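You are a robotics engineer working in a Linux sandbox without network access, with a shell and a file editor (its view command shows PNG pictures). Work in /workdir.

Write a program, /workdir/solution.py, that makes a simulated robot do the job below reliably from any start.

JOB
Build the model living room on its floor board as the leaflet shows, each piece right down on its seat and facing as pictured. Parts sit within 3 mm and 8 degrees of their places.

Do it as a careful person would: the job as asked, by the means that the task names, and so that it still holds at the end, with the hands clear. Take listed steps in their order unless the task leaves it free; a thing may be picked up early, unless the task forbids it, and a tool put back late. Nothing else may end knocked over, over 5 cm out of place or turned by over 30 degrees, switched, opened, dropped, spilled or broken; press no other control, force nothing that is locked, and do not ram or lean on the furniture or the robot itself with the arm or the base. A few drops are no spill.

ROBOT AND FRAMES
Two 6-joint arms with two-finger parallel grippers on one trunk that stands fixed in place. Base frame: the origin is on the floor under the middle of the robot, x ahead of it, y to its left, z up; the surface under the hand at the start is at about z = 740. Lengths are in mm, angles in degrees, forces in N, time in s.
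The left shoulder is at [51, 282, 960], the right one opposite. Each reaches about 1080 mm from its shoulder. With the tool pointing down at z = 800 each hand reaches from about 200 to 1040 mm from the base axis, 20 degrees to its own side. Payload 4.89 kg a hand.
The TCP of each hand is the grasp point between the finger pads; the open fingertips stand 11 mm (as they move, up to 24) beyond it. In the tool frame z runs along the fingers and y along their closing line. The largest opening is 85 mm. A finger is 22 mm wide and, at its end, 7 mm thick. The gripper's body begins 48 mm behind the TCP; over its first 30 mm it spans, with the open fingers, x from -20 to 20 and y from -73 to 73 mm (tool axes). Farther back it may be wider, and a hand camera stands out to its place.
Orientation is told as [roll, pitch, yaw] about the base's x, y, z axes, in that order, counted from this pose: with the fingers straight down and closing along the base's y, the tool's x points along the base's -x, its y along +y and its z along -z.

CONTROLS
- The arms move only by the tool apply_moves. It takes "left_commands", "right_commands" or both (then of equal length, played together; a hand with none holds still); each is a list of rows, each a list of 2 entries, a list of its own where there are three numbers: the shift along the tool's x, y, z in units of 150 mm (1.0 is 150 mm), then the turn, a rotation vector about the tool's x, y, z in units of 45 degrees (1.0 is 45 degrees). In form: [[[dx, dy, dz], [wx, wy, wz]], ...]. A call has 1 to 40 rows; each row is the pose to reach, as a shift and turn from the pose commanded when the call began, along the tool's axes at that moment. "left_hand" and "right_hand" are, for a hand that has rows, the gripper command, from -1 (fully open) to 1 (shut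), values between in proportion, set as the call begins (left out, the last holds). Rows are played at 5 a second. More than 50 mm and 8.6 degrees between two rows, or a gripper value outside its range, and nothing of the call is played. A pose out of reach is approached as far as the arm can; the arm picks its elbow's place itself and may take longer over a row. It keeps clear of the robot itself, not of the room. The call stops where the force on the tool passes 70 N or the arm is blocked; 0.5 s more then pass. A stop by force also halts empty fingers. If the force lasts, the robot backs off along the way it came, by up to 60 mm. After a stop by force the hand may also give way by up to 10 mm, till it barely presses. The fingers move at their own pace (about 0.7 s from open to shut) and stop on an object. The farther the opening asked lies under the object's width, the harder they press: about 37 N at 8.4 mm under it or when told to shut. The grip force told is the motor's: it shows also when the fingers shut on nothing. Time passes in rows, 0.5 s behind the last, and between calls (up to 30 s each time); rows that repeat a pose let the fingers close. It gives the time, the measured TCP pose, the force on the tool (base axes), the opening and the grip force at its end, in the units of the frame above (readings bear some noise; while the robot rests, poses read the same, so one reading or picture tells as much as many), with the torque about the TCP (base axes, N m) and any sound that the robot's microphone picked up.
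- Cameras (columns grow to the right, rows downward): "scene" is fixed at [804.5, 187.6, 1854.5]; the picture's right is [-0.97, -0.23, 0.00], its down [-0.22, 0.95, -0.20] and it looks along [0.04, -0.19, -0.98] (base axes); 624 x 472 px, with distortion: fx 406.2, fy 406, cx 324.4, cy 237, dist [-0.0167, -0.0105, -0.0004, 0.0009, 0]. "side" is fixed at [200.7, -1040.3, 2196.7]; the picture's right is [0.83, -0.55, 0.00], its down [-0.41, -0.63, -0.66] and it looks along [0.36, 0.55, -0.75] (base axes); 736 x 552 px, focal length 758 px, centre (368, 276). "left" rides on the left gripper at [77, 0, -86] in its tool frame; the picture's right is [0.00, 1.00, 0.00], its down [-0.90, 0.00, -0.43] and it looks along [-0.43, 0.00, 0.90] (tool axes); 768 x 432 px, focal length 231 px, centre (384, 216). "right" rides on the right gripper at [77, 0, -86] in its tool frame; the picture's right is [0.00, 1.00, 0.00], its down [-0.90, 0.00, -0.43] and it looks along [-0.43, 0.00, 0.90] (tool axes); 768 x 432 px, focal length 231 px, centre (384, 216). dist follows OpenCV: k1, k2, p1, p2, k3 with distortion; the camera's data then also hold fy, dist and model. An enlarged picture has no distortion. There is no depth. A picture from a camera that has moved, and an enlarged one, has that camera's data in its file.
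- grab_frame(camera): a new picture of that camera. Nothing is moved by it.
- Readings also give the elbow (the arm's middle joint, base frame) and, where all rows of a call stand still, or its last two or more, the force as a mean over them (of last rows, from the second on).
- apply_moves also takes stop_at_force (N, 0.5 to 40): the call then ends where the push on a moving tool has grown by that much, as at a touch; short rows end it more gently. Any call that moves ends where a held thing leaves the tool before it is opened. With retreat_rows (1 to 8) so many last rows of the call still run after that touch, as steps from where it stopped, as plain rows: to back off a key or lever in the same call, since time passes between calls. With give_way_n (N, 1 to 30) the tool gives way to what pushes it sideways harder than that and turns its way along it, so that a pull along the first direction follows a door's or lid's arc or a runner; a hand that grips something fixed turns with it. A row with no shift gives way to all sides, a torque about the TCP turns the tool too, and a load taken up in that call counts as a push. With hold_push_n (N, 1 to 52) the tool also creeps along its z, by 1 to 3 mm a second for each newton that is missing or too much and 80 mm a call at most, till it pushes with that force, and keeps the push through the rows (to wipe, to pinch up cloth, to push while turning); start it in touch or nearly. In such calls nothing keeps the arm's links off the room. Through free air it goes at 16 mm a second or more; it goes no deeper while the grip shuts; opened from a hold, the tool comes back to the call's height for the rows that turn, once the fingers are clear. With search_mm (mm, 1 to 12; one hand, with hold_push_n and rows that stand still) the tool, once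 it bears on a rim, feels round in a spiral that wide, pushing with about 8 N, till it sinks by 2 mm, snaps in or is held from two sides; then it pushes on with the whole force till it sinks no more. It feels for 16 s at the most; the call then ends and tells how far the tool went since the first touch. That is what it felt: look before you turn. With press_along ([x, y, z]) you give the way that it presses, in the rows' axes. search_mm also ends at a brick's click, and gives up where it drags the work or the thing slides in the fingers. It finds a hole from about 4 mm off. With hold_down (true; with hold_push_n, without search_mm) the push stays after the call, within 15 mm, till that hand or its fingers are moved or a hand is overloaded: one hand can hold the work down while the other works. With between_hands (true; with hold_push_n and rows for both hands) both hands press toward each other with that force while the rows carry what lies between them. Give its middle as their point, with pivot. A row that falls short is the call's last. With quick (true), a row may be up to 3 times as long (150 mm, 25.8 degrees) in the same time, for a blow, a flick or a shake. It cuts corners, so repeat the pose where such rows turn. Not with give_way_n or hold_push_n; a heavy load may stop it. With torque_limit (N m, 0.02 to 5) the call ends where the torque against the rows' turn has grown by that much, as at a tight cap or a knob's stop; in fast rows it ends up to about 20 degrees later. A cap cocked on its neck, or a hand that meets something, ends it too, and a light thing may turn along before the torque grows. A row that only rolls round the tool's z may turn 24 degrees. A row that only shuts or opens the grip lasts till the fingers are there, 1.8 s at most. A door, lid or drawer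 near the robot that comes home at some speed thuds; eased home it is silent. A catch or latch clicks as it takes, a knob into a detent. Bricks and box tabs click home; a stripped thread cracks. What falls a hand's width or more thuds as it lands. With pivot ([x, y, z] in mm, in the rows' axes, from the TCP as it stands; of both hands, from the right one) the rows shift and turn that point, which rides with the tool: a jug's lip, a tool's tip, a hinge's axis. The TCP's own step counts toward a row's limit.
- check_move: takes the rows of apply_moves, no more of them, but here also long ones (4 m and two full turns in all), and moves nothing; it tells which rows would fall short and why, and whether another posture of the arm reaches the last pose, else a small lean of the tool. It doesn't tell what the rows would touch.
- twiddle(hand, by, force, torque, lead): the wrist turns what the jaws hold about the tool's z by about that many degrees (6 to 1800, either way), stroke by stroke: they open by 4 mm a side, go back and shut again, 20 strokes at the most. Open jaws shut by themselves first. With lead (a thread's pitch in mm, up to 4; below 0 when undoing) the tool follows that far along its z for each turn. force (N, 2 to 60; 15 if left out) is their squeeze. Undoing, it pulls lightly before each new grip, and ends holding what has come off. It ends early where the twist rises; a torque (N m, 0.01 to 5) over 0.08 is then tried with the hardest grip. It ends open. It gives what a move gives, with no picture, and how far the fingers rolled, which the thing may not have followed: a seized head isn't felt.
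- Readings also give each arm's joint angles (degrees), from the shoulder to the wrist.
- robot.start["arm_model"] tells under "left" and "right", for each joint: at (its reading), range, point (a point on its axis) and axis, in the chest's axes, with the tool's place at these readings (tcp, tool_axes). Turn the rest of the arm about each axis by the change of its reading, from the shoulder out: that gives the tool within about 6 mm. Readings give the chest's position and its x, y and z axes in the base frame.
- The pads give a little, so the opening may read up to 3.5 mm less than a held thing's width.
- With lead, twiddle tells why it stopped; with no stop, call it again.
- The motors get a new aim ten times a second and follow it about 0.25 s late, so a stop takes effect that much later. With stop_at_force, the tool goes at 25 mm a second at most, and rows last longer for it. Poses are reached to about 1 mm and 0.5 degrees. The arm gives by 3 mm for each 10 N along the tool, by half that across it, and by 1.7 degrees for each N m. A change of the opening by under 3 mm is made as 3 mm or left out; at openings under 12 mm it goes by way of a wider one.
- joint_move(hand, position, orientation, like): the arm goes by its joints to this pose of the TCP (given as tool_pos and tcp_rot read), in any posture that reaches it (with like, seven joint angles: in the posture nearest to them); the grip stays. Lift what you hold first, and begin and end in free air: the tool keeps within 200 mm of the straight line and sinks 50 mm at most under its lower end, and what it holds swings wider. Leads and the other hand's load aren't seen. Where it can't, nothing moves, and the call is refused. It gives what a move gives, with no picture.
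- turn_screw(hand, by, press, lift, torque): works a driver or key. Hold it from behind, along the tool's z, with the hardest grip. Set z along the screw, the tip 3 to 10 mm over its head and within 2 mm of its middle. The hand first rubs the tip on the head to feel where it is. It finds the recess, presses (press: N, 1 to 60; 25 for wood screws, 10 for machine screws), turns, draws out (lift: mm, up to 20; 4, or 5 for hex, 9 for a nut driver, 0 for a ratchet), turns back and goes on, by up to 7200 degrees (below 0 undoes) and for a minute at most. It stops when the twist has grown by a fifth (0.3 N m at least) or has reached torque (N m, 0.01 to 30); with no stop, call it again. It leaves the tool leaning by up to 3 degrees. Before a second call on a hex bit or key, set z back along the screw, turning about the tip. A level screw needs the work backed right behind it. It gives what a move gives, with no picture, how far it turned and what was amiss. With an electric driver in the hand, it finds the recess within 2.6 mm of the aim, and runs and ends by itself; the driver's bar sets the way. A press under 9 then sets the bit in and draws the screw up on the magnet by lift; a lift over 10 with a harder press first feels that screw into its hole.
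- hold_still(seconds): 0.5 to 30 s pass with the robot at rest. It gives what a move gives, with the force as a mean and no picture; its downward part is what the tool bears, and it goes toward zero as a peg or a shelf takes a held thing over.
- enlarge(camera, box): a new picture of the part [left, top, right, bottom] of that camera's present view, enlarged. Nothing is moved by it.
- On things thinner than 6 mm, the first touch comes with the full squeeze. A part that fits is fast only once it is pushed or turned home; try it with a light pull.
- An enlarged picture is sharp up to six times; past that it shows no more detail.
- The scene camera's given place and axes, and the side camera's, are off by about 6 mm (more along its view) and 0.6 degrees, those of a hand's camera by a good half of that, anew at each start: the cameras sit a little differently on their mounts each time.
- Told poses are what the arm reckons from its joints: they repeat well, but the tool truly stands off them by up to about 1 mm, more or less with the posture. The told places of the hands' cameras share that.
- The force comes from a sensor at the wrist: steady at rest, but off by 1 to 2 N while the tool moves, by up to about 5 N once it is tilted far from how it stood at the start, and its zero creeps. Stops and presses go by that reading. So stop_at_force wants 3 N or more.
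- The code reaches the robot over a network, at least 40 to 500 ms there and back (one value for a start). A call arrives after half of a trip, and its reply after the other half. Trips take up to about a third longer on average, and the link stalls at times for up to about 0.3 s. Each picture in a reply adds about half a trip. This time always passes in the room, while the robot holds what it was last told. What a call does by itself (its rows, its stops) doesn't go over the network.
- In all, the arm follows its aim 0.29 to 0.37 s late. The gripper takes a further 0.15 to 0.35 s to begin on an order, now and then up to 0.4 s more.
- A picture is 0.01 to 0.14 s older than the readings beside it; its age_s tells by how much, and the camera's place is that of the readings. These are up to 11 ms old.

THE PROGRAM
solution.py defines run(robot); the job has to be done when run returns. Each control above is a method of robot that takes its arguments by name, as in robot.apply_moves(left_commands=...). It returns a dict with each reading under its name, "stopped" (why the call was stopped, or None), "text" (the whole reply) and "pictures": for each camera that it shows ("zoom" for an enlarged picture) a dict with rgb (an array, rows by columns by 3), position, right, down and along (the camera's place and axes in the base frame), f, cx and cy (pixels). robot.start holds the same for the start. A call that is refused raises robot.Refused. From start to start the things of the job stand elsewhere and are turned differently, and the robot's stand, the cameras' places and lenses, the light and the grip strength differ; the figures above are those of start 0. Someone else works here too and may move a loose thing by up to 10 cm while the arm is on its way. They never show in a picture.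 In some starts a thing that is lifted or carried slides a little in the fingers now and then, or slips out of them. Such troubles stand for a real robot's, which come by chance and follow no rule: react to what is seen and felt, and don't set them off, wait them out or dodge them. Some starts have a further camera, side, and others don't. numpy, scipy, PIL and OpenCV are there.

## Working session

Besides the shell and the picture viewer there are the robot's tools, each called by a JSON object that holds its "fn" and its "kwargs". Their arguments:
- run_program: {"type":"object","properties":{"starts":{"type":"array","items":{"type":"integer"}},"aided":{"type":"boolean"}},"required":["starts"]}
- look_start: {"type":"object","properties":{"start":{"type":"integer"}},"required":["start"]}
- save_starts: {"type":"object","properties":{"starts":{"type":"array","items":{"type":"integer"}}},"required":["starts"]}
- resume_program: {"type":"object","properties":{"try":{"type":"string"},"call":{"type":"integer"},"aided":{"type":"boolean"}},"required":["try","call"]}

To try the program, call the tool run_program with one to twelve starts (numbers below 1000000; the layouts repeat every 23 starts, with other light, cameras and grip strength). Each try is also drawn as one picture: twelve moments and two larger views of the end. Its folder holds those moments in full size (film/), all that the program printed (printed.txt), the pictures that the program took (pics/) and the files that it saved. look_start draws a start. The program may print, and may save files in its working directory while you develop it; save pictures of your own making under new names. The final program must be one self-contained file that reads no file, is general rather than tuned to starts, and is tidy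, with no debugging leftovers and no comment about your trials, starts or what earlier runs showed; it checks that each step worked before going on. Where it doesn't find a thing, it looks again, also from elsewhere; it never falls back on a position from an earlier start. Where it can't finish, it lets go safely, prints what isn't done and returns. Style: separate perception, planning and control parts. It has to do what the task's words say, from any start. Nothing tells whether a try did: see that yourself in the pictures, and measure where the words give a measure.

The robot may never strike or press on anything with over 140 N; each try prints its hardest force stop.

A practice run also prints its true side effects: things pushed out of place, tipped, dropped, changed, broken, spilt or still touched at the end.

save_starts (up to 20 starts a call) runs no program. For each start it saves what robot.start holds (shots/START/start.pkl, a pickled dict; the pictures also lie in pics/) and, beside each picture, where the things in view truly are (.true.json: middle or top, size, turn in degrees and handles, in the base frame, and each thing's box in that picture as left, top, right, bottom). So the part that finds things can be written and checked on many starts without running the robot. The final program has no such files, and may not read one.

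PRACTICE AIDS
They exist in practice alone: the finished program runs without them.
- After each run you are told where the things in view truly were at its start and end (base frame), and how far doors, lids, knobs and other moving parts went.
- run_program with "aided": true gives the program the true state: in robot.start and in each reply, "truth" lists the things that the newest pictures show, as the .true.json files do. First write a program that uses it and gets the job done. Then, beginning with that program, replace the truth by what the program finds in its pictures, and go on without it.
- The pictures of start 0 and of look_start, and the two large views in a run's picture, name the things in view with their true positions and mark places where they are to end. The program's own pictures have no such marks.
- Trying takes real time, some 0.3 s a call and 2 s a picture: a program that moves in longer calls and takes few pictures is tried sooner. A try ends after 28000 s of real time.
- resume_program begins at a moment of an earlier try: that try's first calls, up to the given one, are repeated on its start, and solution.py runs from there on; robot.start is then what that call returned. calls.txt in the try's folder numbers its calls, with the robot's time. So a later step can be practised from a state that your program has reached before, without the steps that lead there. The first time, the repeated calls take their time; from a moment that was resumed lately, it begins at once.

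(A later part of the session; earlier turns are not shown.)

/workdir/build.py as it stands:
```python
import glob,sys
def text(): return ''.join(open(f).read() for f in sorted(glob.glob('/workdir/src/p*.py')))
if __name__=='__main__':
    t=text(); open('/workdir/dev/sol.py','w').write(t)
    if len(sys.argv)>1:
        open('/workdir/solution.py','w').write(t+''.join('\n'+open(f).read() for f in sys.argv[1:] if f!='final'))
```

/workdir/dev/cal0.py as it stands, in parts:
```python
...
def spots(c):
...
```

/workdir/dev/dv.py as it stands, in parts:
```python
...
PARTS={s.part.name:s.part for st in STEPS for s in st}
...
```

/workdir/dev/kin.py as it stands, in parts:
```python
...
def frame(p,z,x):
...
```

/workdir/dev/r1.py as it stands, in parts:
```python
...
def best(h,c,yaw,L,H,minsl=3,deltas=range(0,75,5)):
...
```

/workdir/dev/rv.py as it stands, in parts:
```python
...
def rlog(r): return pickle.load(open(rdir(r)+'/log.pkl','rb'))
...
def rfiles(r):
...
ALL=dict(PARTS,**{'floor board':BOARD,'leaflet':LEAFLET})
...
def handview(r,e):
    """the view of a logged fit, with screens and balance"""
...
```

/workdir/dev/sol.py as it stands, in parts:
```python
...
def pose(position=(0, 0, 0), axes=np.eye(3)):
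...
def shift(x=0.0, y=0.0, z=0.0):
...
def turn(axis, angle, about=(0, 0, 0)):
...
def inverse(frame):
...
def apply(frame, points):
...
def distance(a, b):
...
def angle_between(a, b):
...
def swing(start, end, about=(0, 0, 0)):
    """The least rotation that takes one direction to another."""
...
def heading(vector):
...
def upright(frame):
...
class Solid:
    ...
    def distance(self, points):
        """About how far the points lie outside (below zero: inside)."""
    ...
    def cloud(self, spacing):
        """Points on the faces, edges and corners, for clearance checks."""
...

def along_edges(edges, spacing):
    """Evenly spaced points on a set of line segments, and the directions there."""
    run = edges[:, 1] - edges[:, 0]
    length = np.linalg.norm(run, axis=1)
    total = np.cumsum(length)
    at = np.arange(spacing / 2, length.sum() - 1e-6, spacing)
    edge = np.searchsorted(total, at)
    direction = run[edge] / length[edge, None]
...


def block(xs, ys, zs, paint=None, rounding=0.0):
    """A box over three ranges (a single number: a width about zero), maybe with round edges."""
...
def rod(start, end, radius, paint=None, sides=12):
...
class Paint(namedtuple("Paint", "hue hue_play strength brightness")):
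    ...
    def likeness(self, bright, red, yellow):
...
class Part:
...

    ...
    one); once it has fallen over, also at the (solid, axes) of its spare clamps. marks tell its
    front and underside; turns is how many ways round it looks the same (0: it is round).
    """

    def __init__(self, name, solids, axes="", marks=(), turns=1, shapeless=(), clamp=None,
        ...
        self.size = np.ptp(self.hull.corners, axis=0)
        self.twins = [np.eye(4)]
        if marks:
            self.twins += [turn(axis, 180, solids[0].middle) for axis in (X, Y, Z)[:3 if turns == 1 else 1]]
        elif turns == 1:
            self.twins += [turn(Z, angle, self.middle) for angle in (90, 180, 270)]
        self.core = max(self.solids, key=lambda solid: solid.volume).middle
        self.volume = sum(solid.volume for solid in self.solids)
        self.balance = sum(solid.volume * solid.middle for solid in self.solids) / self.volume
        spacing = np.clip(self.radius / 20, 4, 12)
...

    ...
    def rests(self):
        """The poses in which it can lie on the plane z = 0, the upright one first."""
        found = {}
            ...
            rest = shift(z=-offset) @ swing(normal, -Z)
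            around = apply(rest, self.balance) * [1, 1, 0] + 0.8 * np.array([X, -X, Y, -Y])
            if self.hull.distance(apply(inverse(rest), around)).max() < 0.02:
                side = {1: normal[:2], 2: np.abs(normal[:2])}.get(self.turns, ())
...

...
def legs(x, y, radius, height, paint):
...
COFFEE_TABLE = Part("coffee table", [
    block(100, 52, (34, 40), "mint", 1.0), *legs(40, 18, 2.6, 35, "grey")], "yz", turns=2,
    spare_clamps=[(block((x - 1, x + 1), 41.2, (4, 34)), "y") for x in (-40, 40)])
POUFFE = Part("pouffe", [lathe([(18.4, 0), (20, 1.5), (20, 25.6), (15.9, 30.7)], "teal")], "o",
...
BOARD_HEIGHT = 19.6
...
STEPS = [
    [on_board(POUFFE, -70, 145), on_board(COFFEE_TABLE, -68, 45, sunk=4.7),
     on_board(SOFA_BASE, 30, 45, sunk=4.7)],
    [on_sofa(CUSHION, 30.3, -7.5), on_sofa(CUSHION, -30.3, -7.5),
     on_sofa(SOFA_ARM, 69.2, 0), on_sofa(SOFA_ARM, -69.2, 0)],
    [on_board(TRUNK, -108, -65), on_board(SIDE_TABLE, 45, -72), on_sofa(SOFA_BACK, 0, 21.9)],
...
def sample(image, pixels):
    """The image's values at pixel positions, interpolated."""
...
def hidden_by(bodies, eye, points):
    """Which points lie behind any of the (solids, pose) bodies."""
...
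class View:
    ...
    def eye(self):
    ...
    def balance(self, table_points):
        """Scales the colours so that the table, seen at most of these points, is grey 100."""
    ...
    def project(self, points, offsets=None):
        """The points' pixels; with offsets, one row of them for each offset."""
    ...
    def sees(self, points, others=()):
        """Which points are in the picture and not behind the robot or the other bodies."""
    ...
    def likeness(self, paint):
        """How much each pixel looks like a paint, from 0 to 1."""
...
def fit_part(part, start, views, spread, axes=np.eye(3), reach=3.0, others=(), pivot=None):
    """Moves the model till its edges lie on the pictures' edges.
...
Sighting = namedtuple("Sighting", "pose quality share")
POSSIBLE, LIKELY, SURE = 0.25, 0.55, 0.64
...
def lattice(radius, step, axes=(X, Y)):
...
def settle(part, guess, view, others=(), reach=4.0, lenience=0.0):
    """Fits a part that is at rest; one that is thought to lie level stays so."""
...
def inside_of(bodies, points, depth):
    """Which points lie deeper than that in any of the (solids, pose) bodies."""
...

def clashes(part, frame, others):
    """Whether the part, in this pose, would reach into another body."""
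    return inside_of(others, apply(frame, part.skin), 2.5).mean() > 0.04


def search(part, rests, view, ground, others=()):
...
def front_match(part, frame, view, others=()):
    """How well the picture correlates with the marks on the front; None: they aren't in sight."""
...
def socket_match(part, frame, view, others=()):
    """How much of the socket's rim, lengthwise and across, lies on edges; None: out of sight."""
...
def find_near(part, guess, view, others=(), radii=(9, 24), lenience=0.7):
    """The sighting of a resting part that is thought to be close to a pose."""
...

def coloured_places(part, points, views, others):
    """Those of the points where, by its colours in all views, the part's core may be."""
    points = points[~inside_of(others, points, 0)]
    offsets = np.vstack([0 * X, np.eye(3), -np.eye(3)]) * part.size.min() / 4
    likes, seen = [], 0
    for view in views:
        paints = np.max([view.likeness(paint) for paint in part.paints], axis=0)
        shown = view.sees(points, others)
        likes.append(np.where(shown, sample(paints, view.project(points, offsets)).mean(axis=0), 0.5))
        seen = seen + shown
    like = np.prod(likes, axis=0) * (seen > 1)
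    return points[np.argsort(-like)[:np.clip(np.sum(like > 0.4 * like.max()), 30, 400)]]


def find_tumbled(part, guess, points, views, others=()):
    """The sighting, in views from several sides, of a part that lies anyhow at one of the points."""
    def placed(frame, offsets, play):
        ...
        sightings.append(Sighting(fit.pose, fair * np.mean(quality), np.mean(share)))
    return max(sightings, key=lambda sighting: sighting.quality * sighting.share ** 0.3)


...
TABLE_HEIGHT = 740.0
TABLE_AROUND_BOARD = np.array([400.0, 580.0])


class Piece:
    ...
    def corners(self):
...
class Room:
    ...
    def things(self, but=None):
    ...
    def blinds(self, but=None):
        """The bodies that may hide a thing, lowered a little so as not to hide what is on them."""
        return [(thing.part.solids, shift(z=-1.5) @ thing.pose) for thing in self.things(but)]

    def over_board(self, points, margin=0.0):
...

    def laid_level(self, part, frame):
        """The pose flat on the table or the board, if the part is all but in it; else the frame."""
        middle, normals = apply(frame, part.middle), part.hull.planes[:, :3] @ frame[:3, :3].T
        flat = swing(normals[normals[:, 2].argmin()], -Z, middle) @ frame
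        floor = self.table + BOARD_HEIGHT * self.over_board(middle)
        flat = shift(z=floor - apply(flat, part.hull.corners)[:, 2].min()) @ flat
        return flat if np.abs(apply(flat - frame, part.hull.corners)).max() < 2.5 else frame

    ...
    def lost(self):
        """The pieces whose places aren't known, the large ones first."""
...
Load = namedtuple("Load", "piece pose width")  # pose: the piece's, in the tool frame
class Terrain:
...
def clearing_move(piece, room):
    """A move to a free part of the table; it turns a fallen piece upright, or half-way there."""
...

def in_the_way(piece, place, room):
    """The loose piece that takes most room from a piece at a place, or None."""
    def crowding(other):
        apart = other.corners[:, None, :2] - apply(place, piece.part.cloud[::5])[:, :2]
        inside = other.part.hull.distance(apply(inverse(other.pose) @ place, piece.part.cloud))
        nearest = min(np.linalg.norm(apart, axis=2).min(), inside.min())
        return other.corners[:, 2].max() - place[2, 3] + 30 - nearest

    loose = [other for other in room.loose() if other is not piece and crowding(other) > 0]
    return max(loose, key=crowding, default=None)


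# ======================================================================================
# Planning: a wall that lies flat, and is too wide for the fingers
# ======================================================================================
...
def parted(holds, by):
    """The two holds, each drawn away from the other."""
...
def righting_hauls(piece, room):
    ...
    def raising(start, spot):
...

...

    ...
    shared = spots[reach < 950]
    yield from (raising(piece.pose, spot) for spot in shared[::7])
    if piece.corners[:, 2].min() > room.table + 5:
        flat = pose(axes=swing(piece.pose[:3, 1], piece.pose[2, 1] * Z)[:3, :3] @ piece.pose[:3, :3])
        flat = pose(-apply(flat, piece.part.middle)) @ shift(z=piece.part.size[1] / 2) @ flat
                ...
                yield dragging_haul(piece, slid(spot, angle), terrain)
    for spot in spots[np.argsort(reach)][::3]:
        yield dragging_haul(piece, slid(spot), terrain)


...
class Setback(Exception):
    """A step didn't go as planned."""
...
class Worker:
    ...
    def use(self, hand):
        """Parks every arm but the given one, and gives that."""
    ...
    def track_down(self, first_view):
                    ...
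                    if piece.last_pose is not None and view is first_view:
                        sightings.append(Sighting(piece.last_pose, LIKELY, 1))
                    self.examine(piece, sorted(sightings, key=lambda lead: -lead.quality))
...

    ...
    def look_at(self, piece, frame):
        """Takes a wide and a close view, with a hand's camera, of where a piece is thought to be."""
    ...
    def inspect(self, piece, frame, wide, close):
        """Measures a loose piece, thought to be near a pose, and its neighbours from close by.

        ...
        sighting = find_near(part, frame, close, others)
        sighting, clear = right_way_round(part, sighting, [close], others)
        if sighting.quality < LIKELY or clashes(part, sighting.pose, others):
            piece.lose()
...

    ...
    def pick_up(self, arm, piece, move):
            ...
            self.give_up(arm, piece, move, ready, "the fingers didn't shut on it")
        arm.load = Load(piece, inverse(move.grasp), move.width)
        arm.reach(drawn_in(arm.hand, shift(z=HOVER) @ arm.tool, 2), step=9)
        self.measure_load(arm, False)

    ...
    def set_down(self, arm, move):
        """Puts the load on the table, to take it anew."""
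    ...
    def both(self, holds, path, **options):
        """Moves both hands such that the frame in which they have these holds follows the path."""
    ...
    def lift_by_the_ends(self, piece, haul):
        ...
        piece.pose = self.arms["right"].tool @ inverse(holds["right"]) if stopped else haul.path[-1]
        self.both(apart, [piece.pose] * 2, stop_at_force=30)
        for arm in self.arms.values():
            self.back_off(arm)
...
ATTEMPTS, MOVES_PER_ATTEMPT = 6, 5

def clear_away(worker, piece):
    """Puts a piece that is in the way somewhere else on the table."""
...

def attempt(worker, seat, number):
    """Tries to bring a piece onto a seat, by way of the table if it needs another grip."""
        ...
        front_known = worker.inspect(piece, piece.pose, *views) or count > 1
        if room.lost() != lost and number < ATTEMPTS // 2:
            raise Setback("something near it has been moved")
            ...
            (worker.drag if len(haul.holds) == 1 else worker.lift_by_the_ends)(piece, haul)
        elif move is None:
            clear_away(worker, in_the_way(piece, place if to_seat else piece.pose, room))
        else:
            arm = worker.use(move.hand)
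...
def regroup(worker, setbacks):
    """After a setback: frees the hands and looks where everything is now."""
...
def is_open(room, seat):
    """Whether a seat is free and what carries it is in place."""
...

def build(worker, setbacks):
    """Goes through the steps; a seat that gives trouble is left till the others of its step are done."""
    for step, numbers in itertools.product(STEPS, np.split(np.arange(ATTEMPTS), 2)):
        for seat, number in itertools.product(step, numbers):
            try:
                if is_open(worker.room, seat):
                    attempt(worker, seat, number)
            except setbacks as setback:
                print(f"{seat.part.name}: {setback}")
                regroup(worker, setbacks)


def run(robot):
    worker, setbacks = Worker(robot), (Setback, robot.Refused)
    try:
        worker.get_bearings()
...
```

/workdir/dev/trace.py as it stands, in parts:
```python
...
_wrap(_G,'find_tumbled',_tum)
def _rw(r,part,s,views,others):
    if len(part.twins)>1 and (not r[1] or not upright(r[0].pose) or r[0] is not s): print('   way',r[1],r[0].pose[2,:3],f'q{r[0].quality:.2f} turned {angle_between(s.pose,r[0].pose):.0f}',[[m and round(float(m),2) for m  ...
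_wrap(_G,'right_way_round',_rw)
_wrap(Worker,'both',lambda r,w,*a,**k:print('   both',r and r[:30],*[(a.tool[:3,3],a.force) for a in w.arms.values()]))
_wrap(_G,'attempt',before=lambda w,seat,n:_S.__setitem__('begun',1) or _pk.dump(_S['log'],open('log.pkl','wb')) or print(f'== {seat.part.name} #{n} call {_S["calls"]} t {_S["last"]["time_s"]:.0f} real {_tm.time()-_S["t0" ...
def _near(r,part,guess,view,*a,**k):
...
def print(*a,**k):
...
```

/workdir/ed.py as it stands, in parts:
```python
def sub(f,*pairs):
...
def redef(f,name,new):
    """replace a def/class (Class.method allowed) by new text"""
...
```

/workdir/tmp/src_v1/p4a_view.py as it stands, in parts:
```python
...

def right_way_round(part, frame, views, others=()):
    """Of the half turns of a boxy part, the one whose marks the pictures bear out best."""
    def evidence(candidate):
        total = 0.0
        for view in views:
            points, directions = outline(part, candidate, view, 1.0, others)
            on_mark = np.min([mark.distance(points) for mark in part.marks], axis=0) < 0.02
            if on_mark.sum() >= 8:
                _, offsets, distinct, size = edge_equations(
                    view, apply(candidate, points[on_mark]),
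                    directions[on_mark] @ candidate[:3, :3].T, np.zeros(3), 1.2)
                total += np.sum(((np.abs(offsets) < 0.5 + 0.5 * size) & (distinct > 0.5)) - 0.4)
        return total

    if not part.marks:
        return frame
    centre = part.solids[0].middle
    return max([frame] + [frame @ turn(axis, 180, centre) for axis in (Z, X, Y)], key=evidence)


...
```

```bash
cd /workdir && cp -r src tmp/src_016 && cat > tmp/e1.py <<'E'
from ed import *
# --- kit
sub('p2','''        self.twins = [np.eye(4)]
        if marks:
            self.twins += [turn(axis, 180, solids[0].middle) for axis in (X, Y, Z)[:3 if turns == 1 else 1]]
        elif turns == 1:
            self.twins += [turn(Z, angle, self.middle) for angle in (90, 180, 270)]
''','''        if turns == 1:
            self.twins = box_symmetries(solids[0] if marks else self.hull)
        else:
            self.twins = [np.eye(4), turn(X, 180, self.middle)][:2 if marks else 1]
''',
'''            around = apply(rest, self.balance) * [1, 1, 0] + 0.8 * np.array([X, -X, Y, -Y])
''','''            balance = apply(rest, self.balance)
            around = balance * [1, 1, 0] + 0.06 * balance[2] * np.array([X, -X, Y, -Y])
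''',
'''    front and underside; turns is how many ways round it looks the same (0: it is round).
''','''    front and underside; turns is how many ways round it looks the same (0: it is round); twins
    are the turns after which its outline, at least, is much the same.
''',
'''    block(100, 52, (34, 40), "mint", 1.0), *legs(40, 18, 2.6, 35, "grey")], "yz", turns=2,
''','''    block(100, 52, (34, 40), "mint", 1.0), *legs(40, 18, 2.6, 35, "grey"),
    *(rod((-40, y, 32), (40, y, 32), 2, "grey") for y in (-18, 18))], "yz", turns=2,
''')
sub('p1','''def along_edges(edges, spacing):''','''def box_symmetries(solid):
    """The turns, the null turn first, that about take the box round a solid into itself."""
    size = np.ptp(solid.corners, axis=0)
    return [pose(solid.middle, axes) @ pose(-solid.middle)
            for axes in sorted(Rotation.create_group("O").as_matrix(), key=np.trace, reverse=True)
            if np.abs(np.abs(axes) @ size - size).max() < 4]


def along_edges(edges, spacing):''')
# --- view
redef('p4a','clashes','''
def clashes(part, frame, others):
    """Whether the part, in this pose, would reach into another body."""
    return inside_of(others, apply(frame, part.skin - 1.5 * part.skin_normals), 1).mean() > 0.04
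''')
redef('p4a','right_way_round','''
def right_way_round(part, frame, views, others=()):
    """Of a pose's twins, the one that the part's marks, or else its creases, bear out best, and
    whether that settles where its front is."""
    def by_marks(twin):
        matches = [(match(part, twin, view, others), plain)
                   for match, plain in ((front_match, 0.2), (socket_match, 0.3)) for view in views]
        return sum(m - plain for m, plain in matches if m is not None) + 0.22 * upright(twin)

    def by_creases(twin):
        fit = fit_part(part, twin, views, (2, 2, 1, 2, 2, 4), others=others)
        return 0.4 * np.log(max((fit.support - 0.45) * fit.seen, 1)) + 0.05 * (twin is twins[0])

    twins = [frame] + [frame @ twin for twin in part.twins[1:]]
    if len(twins) == 1:
        return frame, True
    scores = [(by_marks if part.marks else by_creases)(twin) for twin in twins]
    return twins[np.argmax(scores)], np.diff(np.sort(scores))[-1] > 0.08 or part.turns != 1
''')
redef('p4a','coloured_places','''
def coloured_places(part, points, views, others):
    """Those of the points where, by its colours in all views, the part's core may be."""
    points = points[~inside_of(others, points, 0)]
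    offsets = np.vstack([0 * X, np.eye(3), -np.eye(3)]) * part.size.min() / 4
    kindred = [(solids, frame) for solids, frame in others if solids[0].paint in part.paints]
    like, seen = 1, 0
    for view in views:
        paints = np.max([view.likeness(paint) for paint in part.paints], axis=0)
        paints = sample(paints, view.project(points, offsets)).mean(axis=0)
        paints[hidden_by(kindred, view.eye, 2 * points - view.eye)] *= 0.5
        shown = view.sees(points, others)
        like, seen = like * np.where(shown, paints, 0.5), seen + shown
    like *= seen > 1
    return points[np.argsort(-like)[:np.clip(np.sum(like > 0.4 * like.max()), 30, 400)]]
''')
sub('p4a','''    return max(sightings, key=lambda sighting: sighting.quality * sighting.share ** 0.3)
''','''    best = max(sightings, key=lambda sighting: sighting.quality * sighting.share ** 0.3)
    return best._replace(pose=right_way_round(part, best.pose, views, others)[0])
''')
# --- room
sub('p4b','''TABLE_AROUND_BOARD = np.array([400.0, 580.0])
''','''TABLE_AROUND_BOARD = np.array([400.0, 580.0])
TABLE = block(*2 * TABLE_AROUND_BOARD, (-100, -3))
''','''        return [(thing.part.solids, shift(z=-1.5) @ thing.pose) for thing in self.things(but)]
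''','''        table = [([TABLE], self.board.pose)] if self.board in self.things(but) else []
        return table + [(thing.part.solids, shift(z=-1.5) @ thing.pose) for thing in self.things(but)]
''')
redef('p4b','Room.space_around','''
    def sunk(self, part, frame):
        """The pose, raised or lowered till the part touches the table or the board."""
        floor = self.table + BOARD_HEIGHT * self.over_board(apply(frame, part.middle))
        return shift(z=floor - apply(frame, part.hull.corners)[:, 2].min()) @ frame

    def space_around(self, part, frame):
        """Points, from the table up, where a part may lie that is thought to be near this pose."""
        radius, step = 65 + part.radius / 2, max(4, part.radius / 12)
        offsets = lattice(radius, step, np.eye(3))
        offsets = offsets[(np.hypot(*offsets.T[:2]) < radius) & (np.abs(offsets[:, 2]) < 62)]
        return apply(frame, part.core) * [1, 1, 0] + (self.table + 65) * Z + offsets
''')
redef('p4b','Room.laid_level','''
    def laid_level(self, part, frame):
        """The pose flat on the table or the board, if the part is all but in it; else the frame."""
        middle, normals = apply(frame, part.middle), part.hull.planes[:, :3] @ frame[:3, :3].T
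        flat = self.sunk(part, swing(normals[normals[:, 2].argmin()], -Z, middle) @ frame)
        return flat if np.abs(apply(flat - frame, part.hull.corners)).max() < 2.5 else frame
''')
# --- planning
redef('p5','in_the_way','''
def in_the_way(piece, place, room):
    """The piece, a loose one if may be, that takes most room from a piece at a place, or None."""
    def crowding(other):
        apart = other.corners[:, None, :2] - apply(place, piece.part.cloud[::5])[:, :2]
        inside = other.part.hull.distance(apply(inverse(other.pose) @ place, piece.part.cloud))
        nearest = min(np.linalg.norm(apart, axis=2).min(), inside.min())
        return other.corners[:, 2].max() - apply(place, piece.part.cloud)[:, 2].min() + 30 - nearest

    carriers = [other.seat.on for other in room.pieces if other.seat]
    near = [other for other in room.things(piece)
            if other in room.pieces and other.part not in carriers and crowding(other) > 0]
    return max(near, key=lambda other: (other.seat is None, crowding(other)), default=None)
''')
sub('p5','''    yield from (raising(piece.pose, spot) for spot in shared[::7])
    if piece.corners[:, 2].min() > room.table + 5:
''','''    lifted = piece.corners[:, 2].min() > room.table + 5
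    yield from (raising(piece.pose, spot) for spot in shared[::7]
                if lifted or np.linalg.norm(spot - piece.middle) < 100)
    if lifted:
''','''    for spot in spots[np.argsort(reach)][::3]:
''','''    yield from (raising(piece.pose, spot) for spot in shared[::7])
    for spot in spots[np.argsort(reach)][::3]:
''')
# --- control
sub('p6','''        sighting, clear = right_way_round(part, sighting, [close], others)
''','''        frame, clear = right_way_round(part, sighting.pose, [close], others)
        if frame is not sighting.pose:
            sighting = find_near(part, room.laid_level(part, frame), close, others, [3])
''','''sightings.append(Sighting(piece.last_pose, LIKELY, 1))''','''sightings.append(Sighting(room.sunk(piece.part, piece.last_pose), LIKELY, 1))''',
'''        arm.load = Load(piece, inverse(move.grasp), move.width)
''','''        arm.load, piece.seat = Load(piece, inverse(move.grasp), move.width), None
''','''        self.both(apart, [piece.pose] * 2, stop_at_force=30)
''','''        holds = {hand: arm.tool for hand, arm in self.arms.items()}
        self.both(parted(holds, 10), [np.eye(4)] * 2, stop_at_force=30)
''')
# --- job
redef('p7','clear_away','''
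def clear_away(worker, piece, neighbours=0):
    """Puts a piece somewhere else on the table, if need be after some that hem it in."""
    for left in range(neighbours, -1, -1):
        if piece is None or piece.pose is None:
            break
        worker.inspect(piece, piece.pose, *worker.look_at(piece, piece.pose))
        move = clearing_move(piece, worker.room)
        if move:
            arm = worker.use(move.hand)
            worker.pick_up(arm, piece, move)
            return worker.set_down(arm, move)
        if left:
            clear_away(worker, in_the_way(piece, piece.pose, worker.room))
    raise Setback("there is no room to grip it")
''')
sub('p7','''        elif move is None:
            clear_away(worker, in_the_way(piece, place if to_seat else piece.pose, room))
''','''        elif move is None and to_seat:
            clear_away(worker, in_the_way(piece, place, room), neighbours=2)
        elif move is None:
            return clear_away(worker, piece, neighbours=2)
''')
redef('p7','build','''
def build(worker, setbacks):
    """Fills the earliest open seat; one that gives trouble waits for the others of its step."""
    seats = [(number, seat) for number, step in enumerate(STEPS) for seat in step]
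    tries = [0] * len(seats)
    while waiting := [(number, tries[k] >= ATTEMPTS / 2, k) for k, (number, seat) in enumerate(seats)
                      if tries[k] < ATTEMPTS and is_open(worker.room, seat)]:
        _, troublesome, k = min(waiting)
        tries[k] += 1
        try:
            attempt(worker, seats[k][1], wary=not troublesome)
        except setbacks as setback:
            print(f"{seats[k][1].part.name}: {setback}")
            regroup(worker, setbacks)
''')
sub('p7','def attempt(worker, seat, number):','def attempt(worker, seat, wary):','if room.lost() != lost and number < ATTEMPTS // 2:','if wary and room.lost() != lost:')
sub('/workdir/dev/trace.py','''def _rw(r,part,s,views,others):
    if len(part.twins)>1 and (not r[1] or not upright(r[0].pose) or r[0] is not s): print('   way',r[1],r[0].pose[2,:3],f'q{r[0].quality:.2f} turned {angle_between(s.pose,r[0].pose):.0f}',[[m and round(float(m),2) for m in (f(part,r[0].pose@t,views[0],others) for f in (front_match,socket_match))] for t in part.twins] if part.marks else '')''',
'''def _rw(r,part,s,views,others):
    if len(part.twins)>1 and (not r[1] or not upright(r[0]) or r[0] is not s): print('   way',r[1],r[0][2,:3],f'turned {angle_between(s,r[0]):.0f}',[[m and round(float(m),2) for m in (f(part,r[0]@t,views[0],others) for f in (front_match,socket_match))] for t in part.twins] if part.marks else '')''',
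"before=lambda w,seat,n:","before=lambda w,seat,wary:","#{n} call","#{int(not wary)} call")
E
PYTHONPATH=. python3 tmp/e1.py && python3 build.py && cd dev && cat mk.py && python3 - <<'E'
from dv import *
for p in PARTS.values(): print(p.name,len(p.twins),[tuple(r[2,:3].round(1).tolist()) for r in p.rests()])
E
```

```text
from rv import *
import collections
S=collections.defaultdict(list)
for r in sys.argv[1:]:
    L=rlog(r); last=None
    for e in L:
        if e[0]!='fit': continue
        first=last!=('near',e[2]) or r=='14_47'; last=(e[1],e[2])
        if e[1]!='near' or not first or e[5][2,3]>1500: continue
        part=ALL[e[2]]
        if len(part.twins)<2 or 'zoom' not in rfiles(r)[e[4]-1]: continue
        v,room=handview(r,e); F=e[3]; o=[(t.part.solids,shift(z=-1.5)@t.pose) for t in room.things() if not(t.part is part and distance(t.pose,F)<150)]
        if settle(part,F,v,o,2,.7).quality<.55: continue
        R,clear=right_way_round(part,settle(part,F,v,o,2,.7),[v],o); F=R.pose
        if not upright(F): print('LYING',r,e[4],e[2],F[2,:3],heading(F[:3,0]),R.quality,clear,[[m and round(float(m),2) for m in (front_match(part,F@t,v,o),socket_match(part,F@t,v,o))] for t in part.twins]); continue
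        if (F[0,1]<-.1 and part.turns==1) or not clear: print('ODD',r,e[4],e[2],heading(F[:3,0]),clear)
        for k,t in enumerate(part.twins):
            if not part.marks: S[part.name,k>0,'q'].append(find_near(part,F@t,v,o,[6]).quality-(k>0)*R.quality)
            for f in (front_match,socket_match):
                m=f(part,F@t,v,o)
                if m is not None: S[part.name,k>0,f.__name__[:5]].append(m)
for k,x in sorted(S.items()): print(*k,len(x),np.round(np.percentile(x,[0,50,100]),2))
pouffe 2 [(0.0, 0.0, 1.0), (1.0, 0.1, -0.0), (0.8, 0.1, -0.6), (-0.0, 0.0, -1.0)]
coffee table 1 [(0.0, 0.0, 1.0), (1.0, 0.0, 0.2), (0.0, 1.0, 0.2), (-0.0, 0.0, -1.0)]
sofa base 4 [(0.0, 0.0, 1.0), (0.0, 0.9, 0.4), (0.0, -0.9, 0.4), (0.0, 1.0, 0.0), (0.0, -1.0, 0.0), (-0.0, 0.0, -1.0)]
seat cushion 2 [(0.0, 0.0, 1.0), (1.0, 0.0, 0.0), (0.0, 1.0, 0.0), (-0.0, 0.0, -1.0)]
sofa arm 2 [(0.0, 0.0, 1.0), (1.0, 0.0, 0.0), (0.0, 1.0, 0.0), (-0.0, 0.0, -1.0)]
trunk 8 [(0.0, 0.0, 1.0), (1.0, 0.0, 0.0), (0.0, 1.0, 0.0), (0.0, -1.0, 0.0), (-1.0, 0.0, 0.0), (-0.0, 0.0, -1.0)]
side table 1 [(0.0, 0.0, 1.0), (1.0, 0.1, 0.2), (-0.0, 0.0, -1.0)]
sofa back 4 [(0.0, 0.0, 1.0), (1.0, 0.0, 0.0), (0.0, 1.0, 0.0), (0.0, -1.0, 0.0), (-1.0, 0.0, 0.0), (-0.0, 0.0, -1.0)]
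lamp stand 1 [(0.0, 0.0, 1.0), (1.0, 0.1, -0.1)]
sideboard 4 [(0.0, 0.0, 1.0), (1.0, 0.0, 0.0), (0.0, 1.0, 0.0), (0.0, -1.0, 0.0), (-1.0, 0.0, 0.0), (-0.0, 0.0, -1.0)]
tree 1 [(0.0, 0.0, 1.0), (0.9, 0.5, 0.1), (-0.0, 0.0, -1.0)]
armchair 24 [(0.0, 0.0, 1.0), (1.0, 0.0, 0.0), (-1.0, 0.0, 0.0), (0.0, -1.0, 0.0), (0.0, 1.0, 0.0), (-0.0, 0.0, -1.0)]
fireplace wall 4 [(0.0, 0.0, 1.0), (0.0, 1.0, 0.1), (1.0, 0.0, 0.0), (0.0, -1.0, 0.0), (-1.0, 0.0, 0.0), (-0.0, 0.0, -1.0)]
window wall 4 [(0.0, 0.0, 1.0), (1.0, 0.0, 0.0), (0.0, 1.0, 0.0), (0.0, -1.0, 0.0), (-1.0, 0.0, 0.0), (-0.0, 0.0, -1.0)]
lamp shade 2 [(0.0, 0.0, 1.0), (1.0, 0.1, -0.1), (-0.0, 0.0, -1.0)]
```

```bash
cd /workdir/dev && cat > mk.py <<'E'
from rv import *
import collections
np.set_printoptions(precision=2,suppress=True,linewidth=200)
S=collections.defaultdict(list); n=0
for r in sys.argv[1:]:
    L=rlog(r); last=None
    for e in L:
        if e[0]!='fit': continue
        first=last!=('near',e[2]) or r=='14_47'; last=(e[1],e[2])
        if e[1]!='near' or not first or e[5][2,3]>1500: continue
        part=ALL[e[2]]
        if len(part.twins)<2 or 'zoom' not in rfiles(r)[e[4]-1]: continue
        v,room=handview(r,e); F=e[3]; o=[(t.part.solids,shift(z=-1.5)@t.pose) for t in room.things() if not(t.part is part and distance(t.pose,F)<150)]+[([TABLE],room.board.pose)]
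        s=settle(part,F,v,o,2,.7)
        if s.quality<.55: continue
        F,clear=right_way_round(part,s.pose,[v],o); n+=1
        G,c2=right_way_round(part,s.pose@part.twins[-1] if part.turns!=1 else s.pose@min(part.twins,key=lambda t:angle_between(t,turn(Z,180))),[v],o)
        ms=[[m and round(float(m),2) for m in (front_match(part,F@t,v,o),socket_match(part,F@t,v,o))] for t in part.twins] if part.marks else ''
        if not upright(F) or not clear or angle_between(F,G)>10 or (F[0,1]<-.1 and part.turns==1): print(r,e[4],e[2],F[2,:3],round(heading(F[:3,0])),round(s.quality,2),clear,round(angle_between(F,G)),c2,str(ms).replace('None','-'))
print(n)
E
(python3 mk.py 10_2 11_24 11_29 11_32 11_40 11_44 12_27 12_31 > ../tmp/m1.txt 2>&1 & python3 mk.py 12_35 12_47 12_49 12_67 16_28 16_30 16_34 16_36 > ../tmp/m2.txt 2>&1; wait); cat ../tmp/m1.txt ../tmp/m2.txt | cut -c1-200
```

```text
11_24 216 fireplace wall [-0.    1.    0.08] -70 0.98 True 0 True [[-, -], [0.05, 0.12], [-, 0.12], [0.03, -]]
11_40 284 fireplace wall [0.   1.   0.08] -107 0.87 True 0 True [[-, -], [0.01, 0.06], [-, 0.06], [-0.01, -]]
11_40 320 fireplace wall [-0.    1.    0.09] -107 0.87 True 0 True [[-, -], [0.03, 0.07], [-, 0.07], [-0.01, -]]
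11_40 332 window wall [ 0.  1. -0.] -74 0.62 False 180 False [[-, -], [0.11, -], [-, -], [0.1, -]]
11_40 356 fireplace wall [-0.    1.    0.09] -107 0.86 True 0 True [[-, -], [0.01, 0.05], [-, 0.05], [-0.0, -]]
11_40 368 window wall [ 0.  1. -0.] -74 0.57 False 180 False [[-, -], [0.08, -], [-, -], [0.06, -]]
11_40 392 fireplace wall [-0.    1.    0.09] -107 0.86 True 0 True [[-, -], [0.02, 0.06], [-, 0.06], [-0.0, -]]
11_40 404 window wall [ 0.  1. -0.] -74 0.57 False 180 False [[-, -], [0.1, -], [-, -], [0.08, -]]
11_40 428 fireplace wall [-0.    1.    0.09] -107 0.87 True 0 True [[-, -], [0.02, 0.07], [-, 0.07], [-0.01, -]]
11_40 440 window wall [ 0.  1. -0.] -74 0.62 False 180 False [[-, -], [0.12, -], [-, -], [0.11, -]]
11_40 483 fireplace wall [-0.    1.    0.09] -107 0.85 True 0 True [[-, -], [0.01, 0.1], [-, 0.1], [0.01, -]]
11_40 495 window wall [ 0.  1. -0.] -74 0.58 False 180 False [[-, -], [0.11, -], [-, -], [0.1, -]]
11_40 519 fireplace wall [-0.    1.    0.09] -107 0.86 True 0 True [[-, -], [0.02, 0.06], [-, 0.06], [0.0, -]]
11_40 531 window wall [ 0.  1. -0.] -74 0.61 False 180 False [[-, -], [0.11, -], [-, -], [0.09, -]]
11_40 555 fireplace wall [-0.    1.    0.09] -107 0.86 True 0 True [[-, -], [0.03, 0.05], [-, 0.05], [-0.0, -]]
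11_40 567 window wall [ 0.  1. -0.] -74 0.58 False 180 False [[-, -], [0.12, -], [-, -], [0.11, -]]
11_40 591 fireplace wall [-0.    1.    0.09] -107 0.86 True 0 True [[-, -], [0.02, 0.04], [-, 0.04], [-0.01, -]]
11_40 603 window wall [ 0.  1. -0.] -74 0.62 False 180 False [[-, -], [0.1, -], [-, -], [0.08, -]]
11_40 627 fireplace wall [-0.    1.    0.09] -107 0.85 True 0 True [[-, -], [0.03, 0.08], [-, 0.08], [0.0, -]]
11_40 639 window wall [ 0.  1. -0.] -74 0.6 False 180 False [[-, -], [0.13, -], [-, -], [0.1, -]]
11_40 663 fireplace wall [-0.    1.    0.09] -107 0.85 True 0 True [[-, -], [0.03, 0.05], [-, 0.05], [0.0, -]]
11_44 203 fireplace wall [-0.    1.    0.08] -90 0.96 True 0 True [[-, -], [-0.04, 0.04], [-, 0.04], [0.08, -]]
11_44 227 fireplace wall [-0.    1.    0.08] -90 0.87 True 0 True [[-, -], [-0.04, 0.07], [-, 0.07], [0.09, -]]
11_44 251 fireplace wall [-0.    1.    0.08] -90 0.88 True 0 True [[-, -], [-0.04, 0.04], [-, 0.04], [0.11, -]]
11_44 275 fireplace wall [-0.    1.    0.08] -90 0.88 True 0 True [[-, -], [-0.05, 0.05], [-, 0.05], [0.06, -]]
11_44 299 fireplace wall [-0.    1.    0.08] -90 0.87 True 0 True [[-, -], [-0.04, 0.07], [-, 0.07], [0.09, -]]
11_44 333 fireplace wall [-0.    1.    0.08] -90 0.87 True 0 True [[-, -], [-0.06, 0.07], [-, 0.07], [0.07, -]]
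11_44 357 fireplace wall [-0.    1.    0.08] -90 0.85 True 0 True [[-, -], [-0.04, 0.04], [-, 0.04], [0.07, -]]
11_44 381 fireplace wall [-0.    1.    0.08] -90 0.89 True 0 True [[-, -], [-0.06, 0.03], [-, 0.03], [0.07, -]]
11_44 405 fireplace wall [-0.    1.    0.08] -90 0.88 True 0 True [[-, -], [-0.05, 0.05], [-, 0.05], [0.08, -]]
11_44 429 fireplace wall [-0.    1.    0.08] -90 0.87 True 0 True [[-, -], [-0.04, 0.04], [-, 0.04], [0.08, -]]
11_44 453 fireplace wall [-0.    1.    0.08] -90 0.89 True 0 True [[-, -], [-0.05, 0.05], [-, 0.05], [0.09, -]]
175
12_35 110 trunk [0. 0. 1.] 64 0.91 False 180 False [[-, -], [-, -], [-0.06, -], [-, 0.02], [-, 0.01], [-, -], [-, -], [-0.06, -]]
12_35 165 sideboard [ 0.  1. -0.] -93 0.81 True 0 True [[-, -], [0.02, 0.03], [-, 0.03], [0.02, -]]
12_35 185 sideboard [ 0.  1. -0.] -93 0.8 True 0 True [[-, -], [-0.02, 0.03], [-, 0.03], [-0.01, -]]
12_35 406 sideboard [-0. -1. -0.] -32 0.9 True 0 True [[0.95, -], [-, -], [0.0, -], [-, -]]
12_35 469 sideboard [-0. -1. -0.] -33 0.92 True 0 True [[0.97, -], [-, -], [0.0, -], [-, -]]
12_35 476 sideboard [1. 0. 0.] -178 0.92 True 0 True [[0.97, -], [-, -], [0.01, -], [-, -]]
12_47 139 window wall [ 0. -1.  0.] -88 0.73 True 0 True [[0.5, 0.63], [-, -], [0.48, -], [-, 0.59]]
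12_47 213 window wall [-0. -1. -0.] 92 0.75 False 0 False [[0.48, -], [-, 0.24], [0.5, 0.23], [-, -]]
12_47 234 window wall [-0. -1. -0.] 92 0.75 False 0 False [[0.48, -], [-, 0.25], [0.5, 0.26], [-, -]]
12_49 184 armchair [-0.  1. -0.] 124 0.97 True 0 False 
16_30 60 sofa base [0.16 0.63 0.76] -95 0.85 True 0 True 
16_30 258 sofa back [0. 1. 0.] 90 0.92 False 180 False [[-, -], [-0.1, -], [-, -], [-0.08, -]]
16_30 398 sofa back [0. 1. 0.] 90 0.97 False 180 False [[-, -], [0.15, -], [-, -], [0.12, -]]
16_34 122 sofa arm [ 0. -1. -0.] -88 0.98 True 0 True [[-, 0.53], [-, -]]
16_34 131 sofa arm [ 0.  1. -0.] -1 0.81 True 0 True [[-, -], [-, 0.26]]
16_34 405 window wall [0. 1. 0.] -96 0.99 False 0 False [[-, -], [0.01, 0.28], [-, 0.27], [0.03, -]]
16_34 424 window wall [ 0.  1. -0.] -92 0.98 True 0 True [[-, -], [-0.01, 0.16], [-, 0.16], [-0.02, -]]
16_34 461 lamp shade [ 0.95  0.29 -0.08] 167 0.92 True 0 True [[-, 0.46], [-, -]]
16_34 480 lamp shade [ 0.95  0.29 -0.08] 167 0.93 True 0 True [[-, 0.58], [-, -]]
16_34 610 lamp shade [ 0.95  0.29 -0.08] 167 0.93 True 0 True [[-, 0.61], [-, -]]
16_36 127 sofa arm [-0.67 -0.02  0.74] -163 0.99 True 0 True [[-, -], [-, 0.07]]
16_36 165 sofa arm [0.99 0.12 0.06] -153 1.0 True 0 True [[-, -], [-, 0.19]]
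191
```

```bash
cd /workdir && python3 build.py dev/trace.py && python3 -c "
import ast;ast.parse(open('solution.py').read())" && grep -c DROP solution.py && cd dev && timeout 500 python3 pl.py 15 2>&1 | tail
```

```text
1
start 15 28s 
  seat cushion [712. 222.] l w42 o60/53 tilt0 tip[1.5 0.  3.4] skew0 lean0 sl13/247 j6 -70/-84 c2.8 rows 12 2s
  sofa back [862. 252.] l w14 o38/25 tilt0 tip[ 9.   0.  13.4] skew12 lean0 sl11/104 j6 -115/-87 c0.7 pull4 span20 n6 rows 7 3s
  fireplace wall [ 712. -408.] r w20 o46/31 tilt0 tip[36.   0.  93.3] skew30 lean0 sl5/261 j6 95/76 c2.9 pull36 span28 n12 rows 17 3s
  window wall [862. 282.] l w20 o49/31 tilt0 tip[12.   0.  87.3] skew32 lean0 sl5/100 j6 83/91 c2.5 pull34 span31 n12 rows 9 3s
```

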